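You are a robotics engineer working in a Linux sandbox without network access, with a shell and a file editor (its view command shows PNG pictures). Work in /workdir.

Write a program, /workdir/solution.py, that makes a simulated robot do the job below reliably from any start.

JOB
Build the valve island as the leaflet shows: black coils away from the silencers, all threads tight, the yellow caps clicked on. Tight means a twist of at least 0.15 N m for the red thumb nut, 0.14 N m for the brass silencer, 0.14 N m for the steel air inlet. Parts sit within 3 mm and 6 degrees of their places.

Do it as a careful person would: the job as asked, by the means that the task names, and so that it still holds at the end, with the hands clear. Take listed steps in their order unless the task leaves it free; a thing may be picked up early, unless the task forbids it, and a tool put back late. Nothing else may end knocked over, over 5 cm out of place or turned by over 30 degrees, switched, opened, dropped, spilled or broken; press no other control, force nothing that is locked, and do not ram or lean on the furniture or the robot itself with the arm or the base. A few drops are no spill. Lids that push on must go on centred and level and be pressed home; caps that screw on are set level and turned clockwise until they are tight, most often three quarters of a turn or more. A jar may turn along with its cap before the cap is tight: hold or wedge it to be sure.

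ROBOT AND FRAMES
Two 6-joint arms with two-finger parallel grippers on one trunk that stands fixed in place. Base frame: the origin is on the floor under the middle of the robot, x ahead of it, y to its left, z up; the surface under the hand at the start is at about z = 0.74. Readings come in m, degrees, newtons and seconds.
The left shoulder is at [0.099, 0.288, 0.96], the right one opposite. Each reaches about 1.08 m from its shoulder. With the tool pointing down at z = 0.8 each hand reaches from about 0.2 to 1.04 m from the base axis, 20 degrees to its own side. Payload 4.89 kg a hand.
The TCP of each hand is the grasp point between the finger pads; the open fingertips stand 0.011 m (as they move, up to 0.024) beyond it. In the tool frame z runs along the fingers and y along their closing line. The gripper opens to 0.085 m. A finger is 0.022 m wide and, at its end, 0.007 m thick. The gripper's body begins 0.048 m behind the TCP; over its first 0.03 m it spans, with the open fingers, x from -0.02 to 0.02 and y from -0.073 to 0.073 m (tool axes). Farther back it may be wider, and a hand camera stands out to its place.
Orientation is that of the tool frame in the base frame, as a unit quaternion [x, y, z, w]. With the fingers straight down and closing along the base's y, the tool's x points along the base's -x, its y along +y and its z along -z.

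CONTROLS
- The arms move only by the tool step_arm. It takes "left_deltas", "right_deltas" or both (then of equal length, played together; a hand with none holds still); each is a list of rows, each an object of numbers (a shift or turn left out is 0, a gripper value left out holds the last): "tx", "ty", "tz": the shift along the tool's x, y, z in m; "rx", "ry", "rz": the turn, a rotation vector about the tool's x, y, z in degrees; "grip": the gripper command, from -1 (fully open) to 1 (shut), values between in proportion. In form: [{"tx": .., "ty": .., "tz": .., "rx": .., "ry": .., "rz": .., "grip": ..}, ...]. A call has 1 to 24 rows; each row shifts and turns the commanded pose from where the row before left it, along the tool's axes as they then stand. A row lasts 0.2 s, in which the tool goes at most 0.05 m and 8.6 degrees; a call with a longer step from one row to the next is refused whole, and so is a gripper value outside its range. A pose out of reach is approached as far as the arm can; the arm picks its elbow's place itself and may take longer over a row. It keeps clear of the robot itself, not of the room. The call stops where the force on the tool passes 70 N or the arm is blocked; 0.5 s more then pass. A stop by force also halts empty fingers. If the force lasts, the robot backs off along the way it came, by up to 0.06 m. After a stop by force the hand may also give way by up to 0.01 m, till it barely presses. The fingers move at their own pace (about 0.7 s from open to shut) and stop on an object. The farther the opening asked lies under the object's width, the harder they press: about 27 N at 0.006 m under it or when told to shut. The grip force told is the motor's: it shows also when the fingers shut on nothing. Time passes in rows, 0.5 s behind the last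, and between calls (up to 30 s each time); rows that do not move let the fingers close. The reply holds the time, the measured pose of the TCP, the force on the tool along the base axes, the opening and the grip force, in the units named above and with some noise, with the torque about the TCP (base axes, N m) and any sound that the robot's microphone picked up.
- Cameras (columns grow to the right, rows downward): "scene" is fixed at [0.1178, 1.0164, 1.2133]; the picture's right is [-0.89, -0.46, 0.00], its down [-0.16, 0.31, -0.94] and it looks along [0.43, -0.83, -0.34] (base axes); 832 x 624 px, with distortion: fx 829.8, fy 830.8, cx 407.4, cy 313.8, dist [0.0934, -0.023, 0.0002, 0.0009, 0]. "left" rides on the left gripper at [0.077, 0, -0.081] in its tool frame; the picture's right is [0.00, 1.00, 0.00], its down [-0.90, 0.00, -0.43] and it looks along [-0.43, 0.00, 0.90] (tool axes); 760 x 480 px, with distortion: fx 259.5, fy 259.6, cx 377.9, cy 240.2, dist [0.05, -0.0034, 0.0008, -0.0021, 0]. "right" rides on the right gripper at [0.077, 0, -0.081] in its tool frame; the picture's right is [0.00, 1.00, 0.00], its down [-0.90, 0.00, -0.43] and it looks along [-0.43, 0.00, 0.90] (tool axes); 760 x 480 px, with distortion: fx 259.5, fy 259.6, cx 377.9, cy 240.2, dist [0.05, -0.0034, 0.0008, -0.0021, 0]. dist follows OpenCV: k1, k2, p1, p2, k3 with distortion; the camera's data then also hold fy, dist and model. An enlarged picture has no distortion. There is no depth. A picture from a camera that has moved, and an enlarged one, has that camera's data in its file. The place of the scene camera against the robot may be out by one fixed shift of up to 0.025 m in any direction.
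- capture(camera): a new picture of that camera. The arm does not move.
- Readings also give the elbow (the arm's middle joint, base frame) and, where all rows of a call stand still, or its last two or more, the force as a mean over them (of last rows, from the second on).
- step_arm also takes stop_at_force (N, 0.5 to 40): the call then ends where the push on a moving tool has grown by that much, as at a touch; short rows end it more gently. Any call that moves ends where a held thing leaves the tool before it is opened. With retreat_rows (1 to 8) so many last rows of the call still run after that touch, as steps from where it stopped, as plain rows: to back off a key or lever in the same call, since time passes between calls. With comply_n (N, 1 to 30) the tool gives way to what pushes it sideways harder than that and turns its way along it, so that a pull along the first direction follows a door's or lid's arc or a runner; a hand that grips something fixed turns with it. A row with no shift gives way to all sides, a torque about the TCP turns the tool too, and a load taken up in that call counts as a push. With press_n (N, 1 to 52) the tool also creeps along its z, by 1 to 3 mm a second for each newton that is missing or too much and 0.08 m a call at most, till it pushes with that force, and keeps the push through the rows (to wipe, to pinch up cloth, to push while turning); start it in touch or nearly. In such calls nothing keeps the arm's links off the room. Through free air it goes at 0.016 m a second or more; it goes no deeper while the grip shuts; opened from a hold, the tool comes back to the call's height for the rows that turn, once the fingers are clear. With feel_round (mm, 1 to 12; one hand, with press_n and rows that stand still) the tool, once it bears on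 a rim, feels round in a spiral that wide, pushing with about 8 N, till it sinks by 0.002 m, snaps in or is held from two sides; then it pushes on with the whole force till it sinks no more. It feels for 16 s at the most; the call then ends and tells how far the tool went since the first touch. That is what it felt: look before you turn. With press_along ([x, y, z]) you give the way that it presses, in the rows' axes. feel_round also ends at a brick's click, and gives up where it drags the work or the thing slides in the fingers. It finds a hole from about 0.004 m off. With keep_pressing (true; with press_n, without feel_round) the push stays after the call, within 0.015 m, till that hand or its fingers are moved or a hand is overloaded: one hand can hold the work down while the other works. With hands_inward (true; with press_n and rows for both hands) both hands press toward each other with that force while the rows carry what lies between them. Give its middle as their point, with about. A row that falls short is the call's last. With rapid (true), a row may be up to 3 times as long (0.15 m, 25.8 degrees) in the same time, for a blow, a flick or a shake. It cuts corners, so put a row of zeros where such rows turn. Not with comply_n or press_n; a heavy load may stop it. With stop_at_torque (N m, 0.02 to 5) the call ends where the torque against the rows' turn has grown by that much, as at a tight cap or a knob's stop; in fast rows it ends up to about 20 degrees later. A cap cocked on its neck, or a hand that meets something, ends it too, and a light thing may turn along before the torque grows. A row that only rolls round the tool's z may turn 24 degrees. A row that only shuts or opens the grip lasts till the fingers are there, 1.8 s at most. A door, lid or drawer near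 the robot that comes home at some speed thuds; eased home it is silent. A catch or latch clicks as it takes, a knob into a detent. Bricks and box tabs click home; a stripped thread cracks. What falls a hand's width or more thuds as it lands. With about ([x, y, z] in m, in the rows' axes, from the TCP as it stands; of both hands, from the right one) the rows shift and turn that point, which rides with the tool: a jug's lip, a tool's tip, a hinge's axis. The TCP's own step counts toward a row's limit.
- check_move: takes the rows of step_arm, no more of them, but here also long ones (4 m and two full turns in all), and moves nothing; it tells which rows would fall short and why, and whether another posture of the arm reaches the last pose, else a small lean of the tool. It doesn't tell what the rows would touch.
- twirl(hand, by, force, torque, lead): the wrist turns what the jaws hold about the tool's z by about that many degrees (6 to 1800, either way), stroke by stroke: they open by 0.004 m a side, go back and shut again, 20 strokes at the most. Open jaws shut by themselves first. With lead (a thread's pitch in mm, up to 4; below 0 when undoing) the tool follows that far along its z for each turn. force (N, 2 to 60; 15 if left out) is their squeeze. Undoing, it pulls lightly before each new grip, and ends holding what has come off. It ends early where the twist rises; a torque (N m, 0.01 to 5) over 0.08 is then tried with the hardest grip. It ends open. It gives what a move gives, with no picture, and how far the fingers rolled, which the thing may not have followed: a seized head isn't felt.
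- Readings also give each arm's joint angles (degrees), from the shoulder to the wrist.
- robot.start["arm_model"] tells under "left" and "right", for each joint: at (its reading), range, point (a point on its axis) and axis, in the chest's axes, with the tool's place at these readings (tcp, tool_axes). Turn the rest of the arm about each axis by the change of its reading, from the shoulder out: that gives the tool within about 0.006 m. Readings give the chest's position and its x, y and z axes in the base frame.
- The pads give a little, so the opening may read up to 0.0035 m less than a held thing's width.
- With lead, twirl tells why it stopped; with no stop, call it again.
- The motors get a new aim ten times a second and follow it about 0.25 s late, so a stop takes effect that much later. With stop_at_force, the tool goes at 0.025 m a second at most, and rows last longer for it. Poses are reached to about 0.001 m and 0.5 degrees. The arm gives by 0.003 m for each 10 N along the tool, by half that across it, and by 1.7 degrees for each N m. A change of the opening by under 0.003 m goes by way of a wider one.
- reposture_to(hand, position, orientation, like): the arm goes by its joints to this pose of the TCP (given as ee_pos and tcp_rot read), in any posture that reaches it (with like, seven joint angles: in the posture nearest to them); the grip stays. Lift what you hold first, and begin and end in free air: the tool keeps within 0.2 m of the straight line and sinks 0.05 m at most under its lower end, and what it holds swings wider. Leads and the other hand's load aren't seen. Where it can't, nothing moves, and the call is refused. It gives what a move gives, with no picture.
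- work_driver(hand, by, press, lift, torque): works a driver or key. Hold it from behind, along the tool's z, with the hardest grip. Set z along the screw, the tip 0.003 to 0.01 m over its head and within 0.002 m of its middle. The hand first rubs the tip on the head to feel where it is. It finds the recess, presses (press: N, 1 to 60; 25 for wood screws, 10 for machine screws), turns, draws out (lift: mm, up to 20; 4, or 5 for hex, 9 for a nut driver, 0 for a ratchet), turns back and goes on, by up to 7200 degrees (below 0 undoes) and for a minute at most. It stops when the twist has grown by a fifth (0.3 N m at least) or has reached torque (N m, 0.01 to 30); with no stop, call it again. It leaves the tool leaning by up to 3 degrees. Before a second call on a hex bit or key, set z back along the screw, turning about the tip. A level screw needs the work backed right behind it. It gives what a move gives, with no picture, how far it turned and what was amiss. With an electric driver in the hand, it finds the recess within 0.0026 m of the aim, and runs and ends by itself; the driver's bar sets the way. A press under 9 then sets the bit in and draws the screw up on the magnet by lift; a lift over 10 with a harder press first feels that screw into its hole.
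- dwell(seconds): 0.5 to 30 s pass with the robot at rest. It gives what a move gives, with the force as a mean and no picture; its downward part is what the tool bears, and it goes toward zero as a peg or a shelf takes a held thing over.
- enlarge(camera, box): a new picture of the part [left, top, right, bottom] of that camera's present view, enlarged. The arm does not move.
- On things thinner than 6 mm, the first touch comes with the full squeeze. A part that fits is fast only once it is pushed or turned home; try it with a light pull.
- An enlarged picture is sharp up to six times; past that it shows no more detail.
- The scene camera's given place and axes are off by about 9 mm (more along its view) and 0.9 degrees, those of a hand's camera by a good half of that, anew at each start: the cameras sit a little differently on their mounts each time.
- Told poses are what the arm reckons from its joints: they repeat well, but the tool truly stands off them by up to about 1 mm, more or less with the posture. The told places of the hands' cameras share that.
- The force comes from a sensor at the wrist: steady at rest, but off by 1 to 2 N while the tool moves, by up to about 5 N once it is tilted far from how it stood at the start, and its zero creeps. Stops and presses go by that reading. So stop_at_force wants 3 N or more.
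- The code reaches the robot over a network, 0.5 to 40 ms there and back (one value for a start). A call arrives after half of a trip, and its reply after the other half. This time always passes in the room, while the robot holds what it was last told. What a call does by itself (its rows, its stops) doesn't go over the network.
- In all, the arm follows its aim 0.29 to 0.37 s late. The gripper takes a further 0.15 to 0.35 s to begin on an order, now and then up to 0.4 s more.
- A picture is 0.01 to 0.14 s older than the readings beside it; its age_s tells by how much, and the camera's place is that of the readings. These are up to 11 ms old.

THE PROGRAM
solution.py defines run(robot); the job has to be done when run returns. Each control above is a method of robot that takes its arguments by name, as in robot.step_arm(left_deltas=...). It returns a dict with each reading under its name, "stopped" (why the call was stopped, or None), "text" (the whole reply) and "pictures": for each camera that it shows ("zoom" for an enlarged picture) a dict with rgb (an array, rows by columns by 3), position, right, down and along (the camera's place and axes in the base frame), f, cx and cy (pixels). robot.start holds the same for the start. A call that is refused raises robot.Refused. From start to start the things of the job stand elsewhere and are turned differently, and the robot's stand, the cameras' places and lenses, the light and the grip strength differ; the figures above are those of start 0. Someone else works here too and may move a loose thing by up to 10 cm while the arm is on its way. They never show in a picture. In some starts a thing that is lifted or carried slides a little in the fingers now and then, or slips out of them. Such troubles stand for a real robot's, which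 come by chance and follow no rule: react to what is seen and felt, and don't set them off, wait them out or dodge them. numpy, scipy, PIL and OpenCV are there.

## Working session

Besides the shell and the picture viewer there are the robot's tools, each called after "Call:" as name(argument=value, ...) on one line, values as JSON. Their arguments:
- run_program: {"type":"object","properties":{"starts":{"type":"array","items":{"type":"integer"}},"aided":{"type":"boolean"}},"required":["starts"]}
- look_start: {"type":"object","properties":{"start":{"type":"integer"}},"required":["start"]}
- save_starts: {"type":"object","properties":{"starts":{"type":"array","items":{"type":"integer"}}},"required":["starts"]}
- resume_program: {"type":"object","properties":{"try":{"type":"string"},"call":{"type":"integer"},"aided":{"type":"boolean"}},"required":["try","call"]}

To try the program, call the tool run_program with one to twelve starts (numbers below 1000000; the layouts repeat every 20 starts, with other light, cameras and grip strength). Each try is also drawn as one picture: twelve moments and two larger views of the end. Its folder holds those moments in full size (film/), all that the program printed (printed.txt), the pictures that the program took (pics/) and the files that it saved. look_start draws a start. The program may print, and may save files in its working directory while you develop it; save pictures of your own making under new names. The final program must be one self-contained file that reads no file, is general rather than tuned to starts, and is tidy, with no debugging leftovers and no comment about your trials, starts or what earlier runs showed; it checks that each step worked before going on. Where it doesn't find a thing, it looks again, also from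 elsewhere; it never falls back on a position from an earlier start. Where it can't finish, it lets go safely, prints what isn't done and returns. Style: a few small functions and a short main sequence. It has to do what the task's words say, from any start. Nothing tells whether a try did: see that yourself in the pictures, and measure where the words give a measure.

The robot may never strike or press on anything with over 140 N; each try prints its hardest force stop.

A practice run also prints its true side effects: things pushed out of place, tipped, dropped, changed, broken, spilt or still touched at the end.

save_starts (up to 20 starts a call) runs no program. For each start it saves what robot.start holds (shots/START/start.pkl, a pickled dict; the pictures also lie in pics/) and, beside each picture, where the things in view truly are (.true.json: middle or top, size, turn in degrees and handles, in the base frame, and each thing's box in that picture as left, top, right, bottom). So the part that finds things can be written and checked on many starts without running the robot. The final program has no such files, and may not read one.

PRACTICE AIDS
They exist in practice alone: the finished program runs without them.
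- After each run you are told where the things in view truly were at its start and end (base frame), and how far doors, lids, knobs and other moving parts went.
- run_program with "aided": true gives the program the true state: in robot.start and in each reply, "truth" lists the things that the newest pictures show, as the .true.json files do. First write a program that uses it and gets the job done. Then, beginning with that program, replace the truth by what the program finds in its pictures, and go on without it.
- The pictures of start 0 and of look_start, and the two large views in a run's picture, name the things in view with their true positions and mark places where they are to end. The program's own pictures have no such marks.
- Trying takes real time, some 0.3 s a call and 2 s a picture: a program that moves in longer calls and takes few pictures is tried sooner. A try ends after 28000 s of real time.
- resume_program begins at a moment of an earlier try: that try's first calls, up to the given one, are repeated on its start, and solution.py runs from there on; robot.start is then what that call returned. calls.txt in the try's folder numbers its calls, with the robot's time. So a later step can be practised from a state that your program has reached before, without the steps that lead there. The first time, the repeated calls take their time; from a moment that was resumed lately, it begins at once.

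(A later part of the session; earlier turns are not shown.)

Call:
run_program(starts=[30,31,34,35,36,37,38,39])

```text
start 30: the program ran to its end; ended at 1812 s after 729 calls; force stops 0; side effects: none; picture: runs/023_start30/film.png
truly, at the start (base frame, m): valve manifold middle [0.681, 0.142, 0.785], turned -92.0 degrees; green gasket middle [0.667, 0.512, 0.759], turned -89.0 degrees; blue vacuum valve middle [0.8, 0.383, 0.767], turned -169.0 degrees; green gasket middle [0.668, 0.462, 0.759], turned -89.0 degrees; red blow-off valve middle [0.858, 0.577, 0.759], turned -169.0 degrees; green gasket middle [0.668, 0.412, 0.759], turned -89.0 degrees; grey blanking block middle [0.858, 0.468, 0.76], turned -113.0 degrees; green gasket middle [0.669, 0.362, 0.759], turned -89.0 degrees; blue vacuum valve middle [0.474, 0.34, 0.759], turned -57.0 degrees; green gasket middle [0.67, 0.312, 0.759], turned -89.0 degrees; red blow-off valve middle [0.638, 0.579, 0.759], turned 81.0 degrees; teal clamp bar middle [0.822, -0.222, 0.754], turned -176.0 degrees; yellow signal cap middle [0.862, 0.088, 0.752], turned -3.0 degrees; yellow signal cap middle [0.851, -0.125, 0.76], turned -161.0 degrees; yellow signal cap middle [0.547, -0.028, 0.752], turned -167.0 degrees; yellow signal cap middle [0.676, -0.196, 0.76], turned 78.0 degrees
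truly, at the end (base frame, m): valve manifold middle [0.679, 0.143, 0.785], turned -92.0 degrees; green gasket middle [0.708, 0.214, 0.77], turned -92.0 degrees; blue vacuum valve middle [0.708, 0.213, 0.792], turned -92.0 degrees; green gasket middle [0.702, 0.07, 0.77], turned -92.0 degrees; red blow-off valve middle [0.707, 0.178, 0.792], turned -92.0 degrees; green gasket middle [0.707, 0.178, 0.77], turned -92.0 degrees; grey blanking block middle [0.705, 0.142, 0.788], turned 88.0 degrees; green gasket middle [0.703, 0.106, 0.77], turned -92.0 degrees; blue vacuum valve middle [0.703, 0.106, 0.792], turned -93.0 degrees; green gasket middle [0.705, 0.141, 0.77], turned -92.0 degrees; red blow-off valve middle [0.702, 0.07, 0.792], turned -93.0 degrees; teal clamp bar middle [0.693, 0.143, 0.809], turned -92.0 degrees; yellow signal cap middle [0.732, 0.212, 0.816], turned 1.0 degrees; yellow signal cap middle [0.726, 0.069, 0.816], turned -128.0 degrees; yellow signal cap middle [0.731, 0.177, 0.816], turned -179.0 degrees; yellow signal cap middle [0.727, 0.104, 0.816], turned 92.0 degrees
Setback: the silencer slipped out of the right hand.

start 31: the program ran to its end; ended at 1751 s after 693 calls; force stops 0; side effects: none; picture: runs/023_start31/film.png
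truly, at the start (base frame, m): valve manifold middle [0.725, 0.023, 0.785], turned -15.0 degrees; green gasket middle [0.715, 0.37, 0.759], turned -90.0 degrees; blue vacuum valve middle [0.817, 0.284, 0.767], turned -107.0 degrees; green gasket middle [0.715, 0.32, 0.759], turned -90.0 degrees; red blow-off valve middle [0.946, 0.37, 0.759], turned -91.0 degrees; green gasket middle [0.715, 0.27, 0.759], turned -90.0 degrees; grey blanking block middle [0.735, 0.434, 0.75], turned -123.0 degrees; green gasket middle [0.715, 0.22, 0.759], turned -90.0 degrees; blue vacuum valve middle [0.88, 0.175, 0.767], turned 61.0 degrees; green gasket middle [0.715, 0.17, 0.759], turned -90.0 degrees; red blow-off valve middle [0.945, 0.293, 0.759], turned 136.0 degrees; teal clamp bar middle [0.791, -0.415, 0.746], turned -1.0 degrees; yellow signal cap middle [0.668, -0.315, 0.76], turned -66.0 degrees; yellow signal cap middle [0.802, -0.34, 0.76], turned -59.0 degrees; yellow signal cap middle [0.779, -0.265, 0.76], turned -140.0 degrees; yellow signal cap middle [0.748, -0.37, 0.76], turned 119.0 degrees
truly, at the end (base frame, m): valve manifold middle [0.725, 0.023, 0.785], turned -16.0 degrees; green gasket middle [0.801, 0.028, 0.77], turned -16.0 degrees; blue vacuum valve middle [0.767, 0.038, 0.792], turned -16.0 degrees; green gasket middle [0.732, 0.049, 0.77], turned 164.0 degrees; red blow-off valve middle [0.697, 0.058, 0.792], turned -16.0 degrees; green gasket middle [0.697, 0.058, 0.77], turned 165.0 degrees; grey blanking block middle [0.732, 0.048, 0.788], turned -16.0 degrees; green gasket middle [0.767, 0.039, 0.77], turned 164.0 degrees; blue vacuum valve middle [0.663, 0.068, 0.792], turned -16.0 degrees; green gasket middle [0.663, 0.068, 0.77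], turned -15.0 degrees; red blow-off valve middle [0.802, 0.029, 0.792], turned -16.0 degrees; teal clamp bar middle [0.728, 0.037, 0.809], turned -16.0 degrees; yellow signal cap middle [0.67, 0.091, 0.816], turned -34.0 degrees; yellow signal cap middle [0.773, 0.062, 0.816], turned 20.0 degrees; yellow signal cap middle [0.808, 0.052, 0.816], turned -112.0 degrees; yellow signal cap middle [0.704, 0.081, 0.816], turned 150.0 degrees

start 34: the program ran to its end; ended at 1826 s after 734 calls; force stops 0; side effects: none; picture: runs/023_start34/film.png
truly, at the start (base frame, m): valve manifold middle [0.732, -0.009, 0.785], turned -178.0 degrees; green gasket middle [0.715, 0.37, 0.759], turned -90.0 degrees; blue vacuum valve middle [0.844, 0.406, 0.766], turned -55.0 degrees; green gasket middle [0.715, 0.32, 0.759], turned -90.0 degrees; red blow-off valve middle [0.768, 0.478, 0.759], turned -172.0 degrees; green gasket middle [0.715, 0.27, 0.759], turned -90.0 degrees; grey blanking block middle [0.585, 0.329, 0.755], turned -17.0 degrees; green gasket middle [0.715, 0.22, 0.759], turned -90.0 degrees; blue vacuum valve middle [0.825, 0.322, 0.767], turned -74.0 degrees; green gasket middle [0.715, 0.17, 0.759], turned -90.0 degrees; red blow-off valve middle [0.905, 0.187, 0.764], turned -110.0 degrees; teal clamp bar middle [0.715, -0.429, 0.752], turned -154.0 degrees; yellow signal cap middle [0.762, -0.242, 0.76], turned -84.0 degrees; yellow signal cap middle [0.837, -0.149, 0.752], turned 119.0 degrees; yellow signal cap middle [0.908, -0.286, 0.76], turned 118.0 degrees; yellow signal cap middle [0.751, -0.34, 0.76], turned 10.0 degrees
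truly, at the end (base frame, m): valve manifold middle [0.73, -0.008, 0.785], turned -178.0 degrees; green gasket middle [0.659, -0.036, 0.77], turned -178.0 degrees; blue vacuum valve middle [0.695, -0.035, 0.792], turned -179.0 degrees; green gasket middle [0.695, -0.034, 0.77], turned -179.0 degrees; red blow-off valve middle [0.767, -0.033, 0.792], turned -179.0 degrees; green gasket middle [0.731, -0.033, 0.77], turned -179.0 degrees; grey blanking block middle [0.731, -0.033, 0.788], turned 1.0 degrees; green gasket middle [0.767, -0.033, 0.77], turned -178.0 degrees; blue vacuum valve middle [0.803, -0.032, 0.792], turned -178.0 degrees; green gasket middle [0.803, -0.032, 0.77], turned -179.0 degrees; red blow-off valve middle [0.659, -0.036, 0.792], turned -179.0 degrees; teal clamp bar middle [0.73, -0.021, 0.809], turned -179.0 degrees; yellow signal cap middle [0.767, -0.057, 0.816], turned -75.0 degrees; yellow signal cap middle [0.659, -0.06, 0.816], turned 55.0 degrees; yellow signal cap middle [0.695, -0.059, 0.816], turned 138.0 degrees; yellow signal cap middle [0.804, -0.056, 0.816], turned 40.0 degrees
Setback: the red valve slipped out of the left hand.
Setback: the jaws missed the blanking block.

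start 35: the program ran to its end; ended at 1633 s after 634 calls; force stops 0; side effects: none; picture: runs/023_start35/film.png
truly, at the start (base frame, m): valve manifold middle [0.472, -0.029, 0.785], turned -99.0 degrees; green gasket middle [0.559, 0.367, 0.759], turned -93.0 degrees; blue vacuum valve middle [0.755, 0.337, 0.764], turned -98.0 degrees; green gasket middle [0.557, 0.317, 0.759], turned -93.0 degrees; red blow-off valve middle [0.697, 0.221, 0.767], turned -120.0 degrees; green gasket middle [0.554, 0.267, 0.759], turned -93.0 degrees; grey blanking block middle [0.42, 0.356, 0.755], turned 112.0 degrees; green gasket middle [0.552, 0.217, 0.759], turned -93.0 degrees; blue vacuum valve middle [0.68, 0.428, 0.759], turned 59.0 degrees; green gasket middle [0.549, 0.167, 0.759], turned -93.0 degrees; red blow-off valve middle [0.757, 0.075, 0.759], turned -92.0 degrees; teal clamp bar middle [0.624, -0.347, 0.754], turned 169.0 degrees; yellow signal cap middle [0.691, -0.076, 0.752], turned -61.0 degrees; yellow signal cap middle [0.773, -0.114, 0.752], turned -104.0 degrees; yellow signal cap middle [0.557, -0.427, 0.752], turned 21.0 degrees; yellow signal cap middle [0.651, -0.296, 0.76], turned 2.0 degrees
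truly, at the end (base frame, m): valve manifold middle [0.469, -0.029, 0.785], turned -99.0 degrees; green gasket middle [0.507, 0.038, 0.77], turned -99.0 degrees; blue vacuum valve middle [0.489, -0.069, 0.792], turned -99.0 degrees; green gasket middle [0.483, -0.104, 0.77], turned -100.0 degrees; red blow-off valve middle [0.501, 0.002, 0.792], turned -99.0 degrees; green gasket middle [0.495, -0.033, 0.77], turned -99.0 degrees; grey blanking block middle [0.496, -0.033, 0.788], turned 81.0 degrees; green gasket middle [0.489, -0.069, 0.77], turned -99.0 degrees; blue vacuum valve middle [0.507, 0.038, 0.792], turned -99.0 degrees; green gasket middle [0.501, 0.003, 0.77], turned -99.0 degrees; red blow-off valve middle [0.483, -0.105, 0.792], turned -100.0 degrees; teal clamp bar middle [0.483, -0.032, 0.809], turned -100.0 degrees; yellow signal cap middle [0.531, 0.034, 0.816], turned -40.0 degrees; yellow signal cap middle [0.525, -0.001, 0.816], turned -81.0 degrees; yellow signal cap middle [0.507, -0.109, 0.816], turned 76.0 degrees; yellow signal cap middle [0.513, -0.072, 0.816], turned 86.0 degrees

start 36: the program ran to its end; ended at 1727 s after 661 calls; force stops 0; side effects: none; picture: runs/023_start36/film.png
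truly, at the start (base frame, m): valve manifold middle [0.65, 0.143, 0.785], turned 150.0 degrees; green gasket middle [0.665, 0.52, 0.759], turned -90.0 degrees; blue vacuum valve middle [0.545, 0.474, 0.759], turned 98.0 degrees; green gasket middle [0.665, 0.47, 0.759], turned -90.0 degrees; red blow-off valve middle [0.845, 0.581, 0.759], turned 50.0 degrees; green gasket middle [0.665, 0.42, 0.759], turned -90.0 degrees; grey blanking block middle [0.752, 0.403, 0.763], turned 168.0 degrees; green gasket middle [0.665, 0.37, 0.759], turned -90.0 degrees; blue vacuum valve middle [0.828, 0.348, 0.767], turned 29.0 degrees; green gasket middle [0.665, 0.32, 0.759], turned -90.0 degrees; red blow-off valve middle [0.898, 0.461, 0.759], turned 127.0 degrees; teal clamp bar middle [0.648, -0.236, 0.754], turned 1.0 degrees; yellow signal cap middle [0.485, -0.182, 0.752], turned 4.0 degrees; yellow signal cap middle [0.575, -0.105, 0.752], turned 26.0 degrees; yellow signal cap middle [0.854, -0.057, 0.76], turned -88.0 degrees; yellow signal cap middle [0.781, -0.005, 0.749], turned -5.0 degrees
truly, at the end (base frame, m): valve manifold middle [0.649, 0.143, 0.785], turned 150.0 degrees; green gasket middle [0.574, 0.157, 0.77], turned 149.0 degrees; blue vacuum valve middle [0.604, 0.14, 0.792], turned 149.0 degrees; green gasket middle [0.605, 0.139, 0.77], turned -30.0 degrees; red blow-off valve middle [0.667, 0.102, 0.792], turned 150.0 degrees; green gasket middle [0.636, 0.121, 0.77], turned -30.0 degrees; grey blanking block middle [0.636, 0.122, 0.788], turned 149.0 degrees; green gasket middle [0.698, 0.084, 0.77], turned 150.0 degrees; blue vacuum valve middle [0.697, 0.085, 0.792], turned 149.0 degrees; green gasket middle [0.666, 0.103, 0.77], turned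 -31.0 degrees; red blow-off valve middle [0.574, 0.158, 0.792], turned 150.0 degrees; teal clamp bar middle [0.642, 0.131, 0.809], turned -30.0 degrees; yellow signal cap middle [0.592, 0.119, 0.816], turned 18.0 degrees; yellow signal cap middle [0.655, 0.081, 0.816], turned 24.0 degrees; yellow signal cap middle [0.685, 0.064, 0.816], turned -82.0 degrees; yellow signal cap middle [0.561, 0.137, 0.816], turned 21.0 degrees

start 37: the program ran to its end; ended at 1642 s after 640 calls; force stops 0; side effects: none; picture: runs/023_start37/film.png
truly, at the start (base frame, m): valve manifold middle [0.699, 0.084, 0.785], turned -26.0 degrees; green gasket middle [0.715, 0.47, 0.759], turned -90.0 degrees; blue vacuum valve middle [0.867, 0.32, 0.767], turned -28.0 degrees; green gasket middle [0.715, 0.42, 0.759], turned -90.0 degrees; red blow-off valve middle [0.94, 0.412, 0.759], turned -143.0 degrees; green gasket middle [0.715, 0.37, 0.759], turned -90.0 degrees; grey blanking block middle [0.526, 0.486, 0.755], turned -106.0 degrees; green gasket middle [0.715, 0.32, 0.759], turned -90.0 degrees; blue vacuum valve middle [0.777, 0.346, 0.767], turned -5.0 degrees; green gasket middle [0.715, 0.27, 0.759], turned -90.0 degrees; red blow-off valve middle [0.776, 0.572, 0.759], turned 70.0 degrees; teal clamp bar middle [0.661, -0.223, 0.754], turned -100.0 degrees; yellow signal cap middle [0.715, -0.281, 0.76], turned 49.0 degrees; yellow signal cap middle [0.92, 0.072, 0.752], turned -123.0 degrees; yellow signal cap middle [0.906, -0.017, 0.752], turned 171.0 degrees; yellow signal cap middle [0.954, -0.188, 0.752], turned -141.0 degrees
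truly, at the end (base frame, m): valve manifold middle [0.697, 0.083, 0.785], turned -26.0 degrees; green gasket middle [0.773, 0.074, 0.77], turned -26.0 degrees; blue vacuum valve middle [0.741, 0.091, 0.792], turned -26.0 degrees; green gasket middle [0.74, 0.091, 0.77], turned -26.0 degrees; red blow-off valve middle [0.773, 0.075, 0.792], turned -27.0 degrees; green gasket middle [0.644, 0.139, 0.77], turned -26.0 degrees; grey blanking block middle [0.709, 0.107, 0.788], turned 154.0 degrees; green gasket middle [0.709, 0.107, 0.77], turned -26.0 degrees; blue vacuum valve middle [0.644, 0.138, 0.792], turned -26.0 degrees; green gasket middle [0.676, 0.122, 0.77], turned -26.0 degrees; red blow-off valve middle [0.676, 0.122, 0.792], turned -26.0 degrees; teal clamp bar middle [0.703, 0.096, 0.809], turned 154.0 degrees; yellow signal cap middle [0.655, 0.16, 0.816], turned 77.0 degrees; yellow signal cap middle [0.784, 0.096, 0.816], turned -121.0 degrees; yellow signal cap middle [0.687, 0.144, 0.816], turned 178.0 degrees; yellow signal cap middle [0.751, 0.112, 0.816], turned -112.0 degrees

start 38: the program ran to its end; ended at 1734 s after 704 calls; force stops 0; side effects: none; picture: runs/023_start38/film.png
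truly, at the start (base frame, m): valve manifold middle [0.684, -0.006, 0.785], turned 1.0 degrees; green gasket middle [0.665, 0.32, 0.759], turned -90.0 degrees; blue vacuum valve middle [0.801, 0.266, 0.767], turned -90.0 degrees; green gasket middle [0.665, 0.27, 0.759], turned -90.0 degrees; red blow-off valve middle [0.765, 0.36, 0.765], turned 149.0 degrees; green gasket middle [0.665, 0.22, 0.759], turned -90.0 degrees; grey blanking block middle [0.663, 0.385, 0.755], turned 7.0 degrees; green gasket middle [0.665, 0.17, 0.759], turned -90.0 degrees; blue vacuum valve middle [0.797, 0.138, 0.767], turned 21.0 degrees; green gasket middle [0.665, 0.12, 0.759], turned -90.0 degrees; red blow-off valve middle [0.51, 0.219, 0.759], turned 6.0 degrees; teal clamp bar middle [0.607, -0.537, 0.746], turned 20.0 degrees; yellow signal cap middle [0.812, -0.395, 0.76], turned -55.0 degrees; yellow signal cap middle [0.695, -0.388, 0.76], turned -141.0 degrees; yellow signal cap middle [0.641, -0.186, 0.752], turned 157.0 degrees; yellow signal cap middle [0.59, -0.397, 0.752], turned 5.0 degrees
truly, at the end (base frame, m): valve manifold middle [0.683, -0.005, 0.785], turned 1.0 degrees; green gasket middle [0.754, 0.022, 0.77], turned -179.0 degrees; blue vacuum valve middle [0.719, 0.021, 0.792], turned 1.0 degrees; green gasket middle [0.719, 0.021, 0.77], turned -179.0 degrees; red blow-off valve middle [0.755, 0.021, 0.792], turned 1.0 degrees; green gasket middle [0.683, 0.021, 0.77], turned 1.0 degrees; grey blanking block middle [0.683, 0.021, 0.788], turned 1.0 degrees; green gasket middle [0.647, 0.02, 0.77], turned 1.0 degrees; blue vacuum valve middle [0.61, 0.02, 0.792], turned 1.0 degrees; green gasket middle [0.61, 0.019, 0.77], turned 1.0 degrees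; red blow-off valve middle [0.647, 0.021, 0.792], turned 1.0 degrees; teal clamp bar middle [0.683, 0.009, 0.809], turned 1.0 degrees; yellow signal cap middle [0.718, 0.045, 0.816], turned 31.0 degrees; yellow signal cap middle [0.646, 0.045, 0.816], turned -82.0 degrees; yellow signal cap middle [0.61, 0.044, 0.816], turned 172.0 degrees; yellow signal cap middle [0.754, 0.045, 0.816], turned 54.0 degrees
Setback: the red valve slipped out of the left hand.
Setback: the jaws missed the thumb nut.

start 39: the program ran to its end; ended at 1685 s after 659 calls; force stops 0; side effects: none; picture: runs/023_start39/film.png
truly, at the start (base frame, m): valve manifold middle [0.52, 0.082, 0.785], turned -59.0 degrees; green gasket middle [0.615, 0.47, 0.759], turned -90.0 degrees; blue vacuum valve middle [0.792, 0.129, 0.759], turned -67.0 degrees; green gasket middle [0.615, 0.42, 0.759], turned -90.0 degrees; red blow-off valve middle [0.719, 0.432, 0.767], turned 127.0 degrees; green gasket middle [0.615, 0.37, 0.759], turned -90.0 degrees; grey blanking block middle [0.758, 0.522, 0.755], turned -66.0 degrees; green gasket middle [0.615, 0.32, 0.759], turned -90.0 degrees; blue vacuum valve middle [0.757, 0.306, 0.767], turned 114.0 degrees; green gasket middle [0.615, 0.27, 0.759], turned -90.0 degrees; red blow-off valve middle [0.542, 0.389, 0.759], turned 0.0 degrees; teal clamp bar middle [0.633, -0.301, 0.754], turned 17.0 degrees; yellow signal cap middle [0.573, -0.21, 0.76], turned 13.0 degrees; yellow signal cap middle [0.772, 0.074, 0.752], turned -116.0 degrees; yellow signal cap middle [0.84, -0.237, 0.752], turned 12.0 degrees; yellow signal cap middle [0.768, 0.209, 0.752], turned -59.0 degrees
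truly, at the end (base frame, m): valve manifold middle [0.519, 0.082, 0.785], turned -59.0 degrees; green gasket middle [0.578, 0.033, 0.77], turned -59.0 degrees; blue vacuum valve middle [0.505, 0.157, 0.792], turned -59.0 degrees; green gasket middle [0.56, 0.065, 0.77], turned -59.0 degrees; red blow-off valve middle [0.579, 0.034, 0.792], turned -59.0 degrees; green gasket middle [0.542, 0.095, 0.77], turned -59.0 degrees; grey blanking block middle [0.542, 0.095, 0.788], turned -59.0 degrees; green gasket middle [0.505, 0.157, 0.77], turned -59.0 degrees; blue vacuum valve middle [0.56, 0.064, 0.792], turned -59.0 degrees; green gasket middle [0.523, 0.126, 0.77], turned -59.0 degrees; red blow-off valve middle [0.524, 0.126, 0.792], turned -59.0 degrees; teal clamp bar middle [0.531, 0.089, 0.809], turned 121.0 degrees; yellow signal cap middle [0.544, 0.139, 0.816], turned 86.0 degrees; yellow signal cap middle [0.58, 0.076, 0.816], turned 28.0 degrees; yellow signal cap middle [0.599, 0.046, 0.816], turned -81.0 degrees; brass silencer middle [0.442, 0.117, 0.784], turned -56.0 degrees
Setback: the red valve slipped out of the left hand.
Setback: the signal cap slipped out of the right hand.
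```

```bash
cd /workdir; tail -24 runs/023_start39/notes.txt | cut -c1-130; ls runs/023_start39/film | head -20
```

```text
take right v119 [771.65  74.66 752.74] t0 s0.75 w18/32 slant 0 
aim v120 load 0.56 [-0.07  0.01  0.07] pitch 0.0 island 0.83 [0.28 0.23] 0.03
left [0.23 0.   0.29] True
confirm 0.82 0.58 [ 0.39  0.34 -0.  ]
== cp569 t=1548 cpu=170 v122 step 17 signal cap
take right v123 [ 572.66 -209.1   760.8 ] t0 s0.75 w18/32 slant 0 
aim v124 load 0.56 [-0.42  0.03  0.53] pitch -0.8 island 0.86 [ 0.13 -0.14] -0.01
left [ 0.31  0.61 -0.3 ] True
confirm 0.86 0.67 [-0.02  0.7   0.  ]
== cp591 t=1581 cpu=172 v126 step 18 signal cap
take right v127 [ 839.03 -236.18  752.62] t1 s0.72 w18/32 slant 0 
!! Setback: the signal cap slipped out of the right hand.
refind 0.67 [-0.51 -0.25  0.  ] 0.007198679308949352
== cp608 t=1608 cpu=173 v129 step 18 signal cap
take right v130 [664.76 -25.06 753.06] t1 s0.73 w18/32 slant 0 
aim v131 load 0.66 [-0.08  0.03  0.41] pitch -0.2 island 0.79 [0.83 0.53] 0.00
left [ 0.13 -0.    0.18] True
confirm 0.71 0.66 [ 0.35 -0.35 -0.  ]
== cp629 t=1639 cpu=174 v133 step 19 signal cap
take left v134 [768.93 209.57 752.02] t0 s0.70 w18/32 slant 0 
aim v135 load 0.52 [-0.21  0.06 -0.02] pitch 0.2 island 0.85 [ 1.93 -0.29] 0.08
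left [ 0.15 -0.48 -0.54] True
confirm 0.81 0.56 [-0.28  0.38 -0.  ]
END
00_0s.png
01_24s.png
02_63s.png
03_104s.png
04_162s.png
05_287s.png
06_431s.png
07_606s.png
08_770s.png
09_1002s.png
10_1364s.png
11_1685s.png
```

View /workdir/runs/023_start39/film.png

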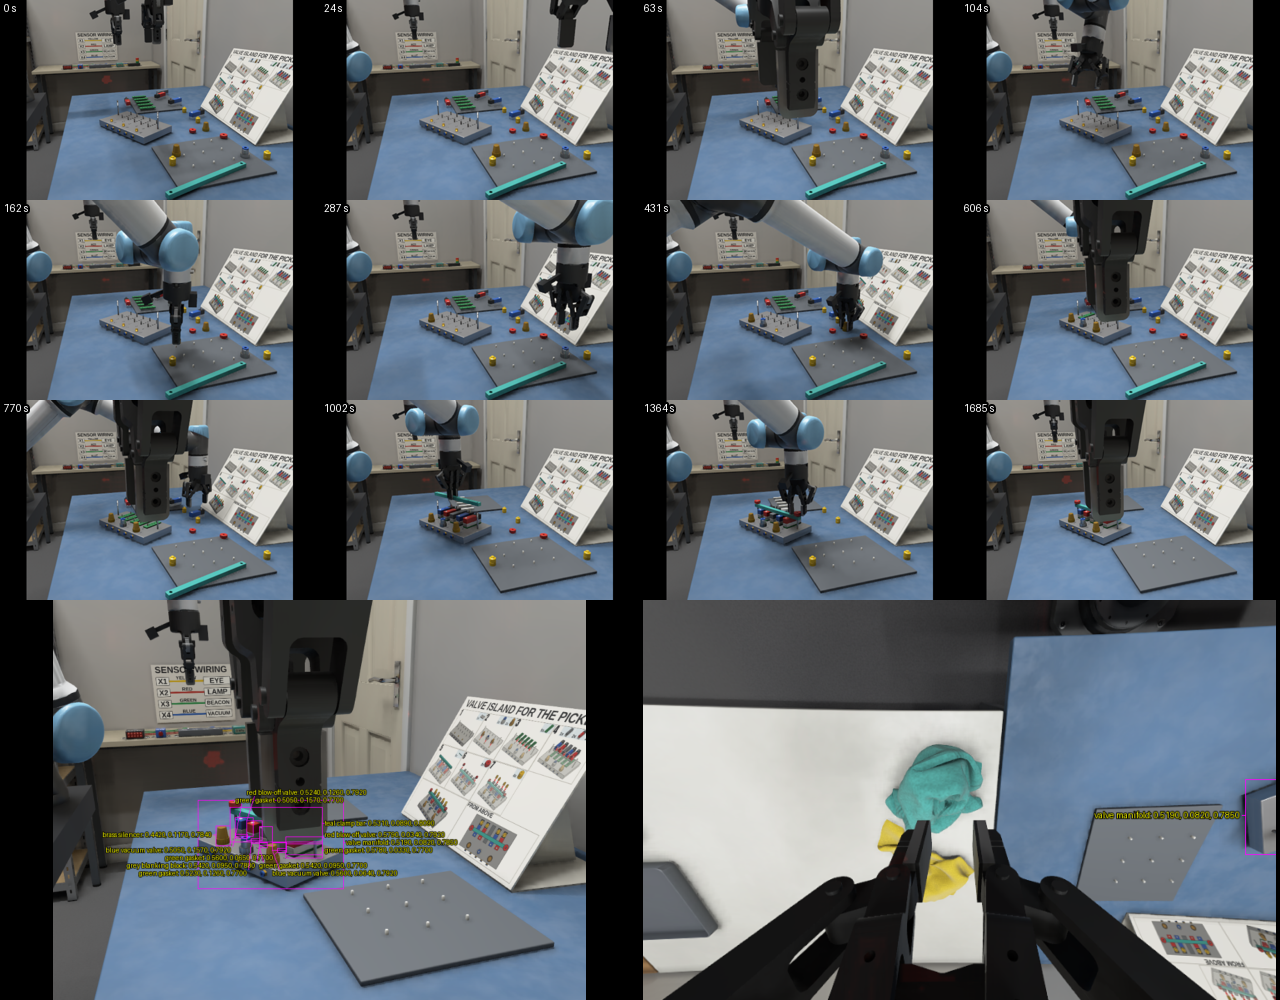

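```bash
cd /workdir && ls && cat rep.sh && wc -l src/*.py && ./rep.sh 023_start3{0,1,4,5,6,7,8,9} 2>&1 | cut -c1-220 | head -100
```

```text
build.sh
calibs.pkl
col.py
core.py
cpl.py
dev.py
drop.py
e1.py
ed.py
exp1.py
exp2.py
fitdim.py
geo.py
geo2.py
geo3.py
geo4.py
grip_view.py
hook.py
leaf.py
lib0.py
mkcal.py
mont.py
mos.py
pics
rep.sh
runs
shots
solution.py
src
src_017
src_020
start0
t1.py
t10.py
t11.py
t12.py
t13.py
t14.py
t15.py
t16.py
t17.py
t18.py
t19.py
t2.py
t20.py
t21.py
t3.py
t4.py
t5.py
t6.py
t7.py
t8.py
t9.py
tile.py
view
vv.py
#!/bin/bash
# short report of runs
for d in "$@"; do echo "#### $d  $(grep '^==' runs/$d/notes.txt | tail -1 | cut -c1-40) tight=$(grep -c TIGHT runs/$d/notes.txt) snaps=$(grep -c '^left.*True' runs/$d/notes.txt)"
grep -B1 '^!!\|^refind\|STAGE\|heard' runs/$d/notes.txt | grep -v '^--\|^==' | cut -c1-130
grep '^height' runs/$d/notes.txt | tail -8 | sed 's/.* \([-0-9.]*\) *\]/\1/' | tr '\n' ' '; echo
done
  235 src/a_geometry.py
  167 src/b_parts.py
  278 src/c_vision.py
  171 src/d_hand.py
   93 src/e_bench.py
   93 src/f_survey.py
  143 src/g_grips.py
  304 src/h_steps.py
 1484 total
#### 023_start30  == cp700 t=1767 cpu=173 v138 step 19 sig tight=7 snaps=4
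take right v41 [823.7  -62.57 763.26] t0 s0.88 w24/38 slant 0 
!! Setback: the silencer slipped out of the right hand.
refind 0.81 [ 1.1   0.16 -0.  ] -0.1461886238609793
take right v46 [749.7  -36.48 758.78] t99 s0.87 w24/32 slant 115 STAGE
take left v48 [544.16  80.69 750.37] t100 s0.73 w24/38 slant 55 STAGE
take left v109 [766.61 -17.71 750.47] t40 s0.91 w24/32 slant 15 STAGE
0.52  0.42 -0.03 -0.71 -0.75 -0.85 -0.76 
#### 023_start31  == cp667 t=1712 cpu=154 v133 step 19 sig tight=7 snaps=4
take right v41 [ 963.05 -308.52  750.91] t100 s0.75 w24/38 slant 105 STAGE
take left v43 [522.63 -40.38 750.3 ] t103 s0.78 w24/32 slant 45 STAGE
take left v80 [735.42 433.32 749.25] t89 s0.80 w72/80 slant 45 STAGE
0.39 -0.68 0.58 -0.21   -0.51 -0.56 
#### 023_start34  == cp706 t=1787 cpu=172 v141 step 19 sig tight=7 snaps=4
take right v27 [ 608.74 -272.84  750.49] t106 s0.77 w24/32 slant 65 STAGE
take left v43 [ 904.59 -132.59  750.43] t104 s0.78 w24/32 slant 65 STAGE
take left v76 [768.13 478.85 759.21] t1 s0.73 w72/85 slant 0 
!! Setback: the red valve slipped out of the left hand.
refind 0.74 [-0.13  0.52  0.01] -0.09518335879238293
take left v83 [585.87 329.67 754.44] t1 s0.69 w72/85 slant 0 
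!! Setback: the jaws missed the blanking block.
refind 0.77 [-0.2  -0.66  0.  ] -0.04872312049616312
take left v112 [ 689.15 -168.9   750.  ] t50 s0.90 w24/29 slant 55 STAGE
0.55 -0.21 0.21 -0.72 0.18 -0.08 -0.38 -0.72 
#### 023_start35  == cp606 t=1591 cpu=161 v127 step 19 sig tight=7 snaps=4
0.68 -1.09 0.23  -0.64 -0.93 -1.23 -0.84 
#### 023_start36  == cp616 t=1644 cpu=152 v128 step 19 sig tight=7 snaps=4
take left v129 [780.6   -5.21 748.33] t91 s0.79 w18/26 slant 55 STAGE
-0.24 -0.49 0.47 -0.66 -0.41 -0.68 -0.69  
#### 023_start37  == cp610 t=1596 cpu=163 v128 step 19 sig tight=7 snaps=4
-0.03 -1.37 0.24 -1.15 -0.98 -0.99 -0.73 -0.84 
#### 023_start38  == cp679 t=1692 cpu=165 v139 step 19 sig tight=7 snaps=4
take left v84 [764.28 359.21 764.75] t10 s0.78 w72/85 slant 0 
!! Setback: the red valve slipped out of the left hand.
refind 0.66 [-0.21  0.08  0.01] 0.051030174358346114
take left v89 [773.92 431.2  749.84] t89 s0.74 w72/80 slant 55 STAGE
take right v99 [864.33 -10.19 746.13] t1 s0.92 w24/38 slant 0 
!! Setback: the jaws missed the thumb nut.
refind 0.66 [-0.52 -0.11  0.  ] -0.015479151358043786
-1.26 1.08 -0.25 0.38 -0.89 -1.12 0.02  
#### 023_start39  == cp629 t=1639 cpu=174 v133 step 19 sig tight=7 snaps=4
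take left v84 [719.71 432.23 767.31] t1 s0.77 w72/85 slant 0 
!! Setback: the red valve slipped out of the left hand.
refind 0.74 [-0.95 -0.07  0.  ] 0.040648632537021
take right v127 [ 839.03 -236.18  752.62] t1 s0.72 w18/32 slant 0 
!! Setback: the signal cap slipped out of the right hand.
refind 0.67 [-0.51 -0.25  0.  ] 0.007198679308949352
0.49 -0.77 0.45 -0.68 -0.32 -0.59 -0.56 -0.57 
```

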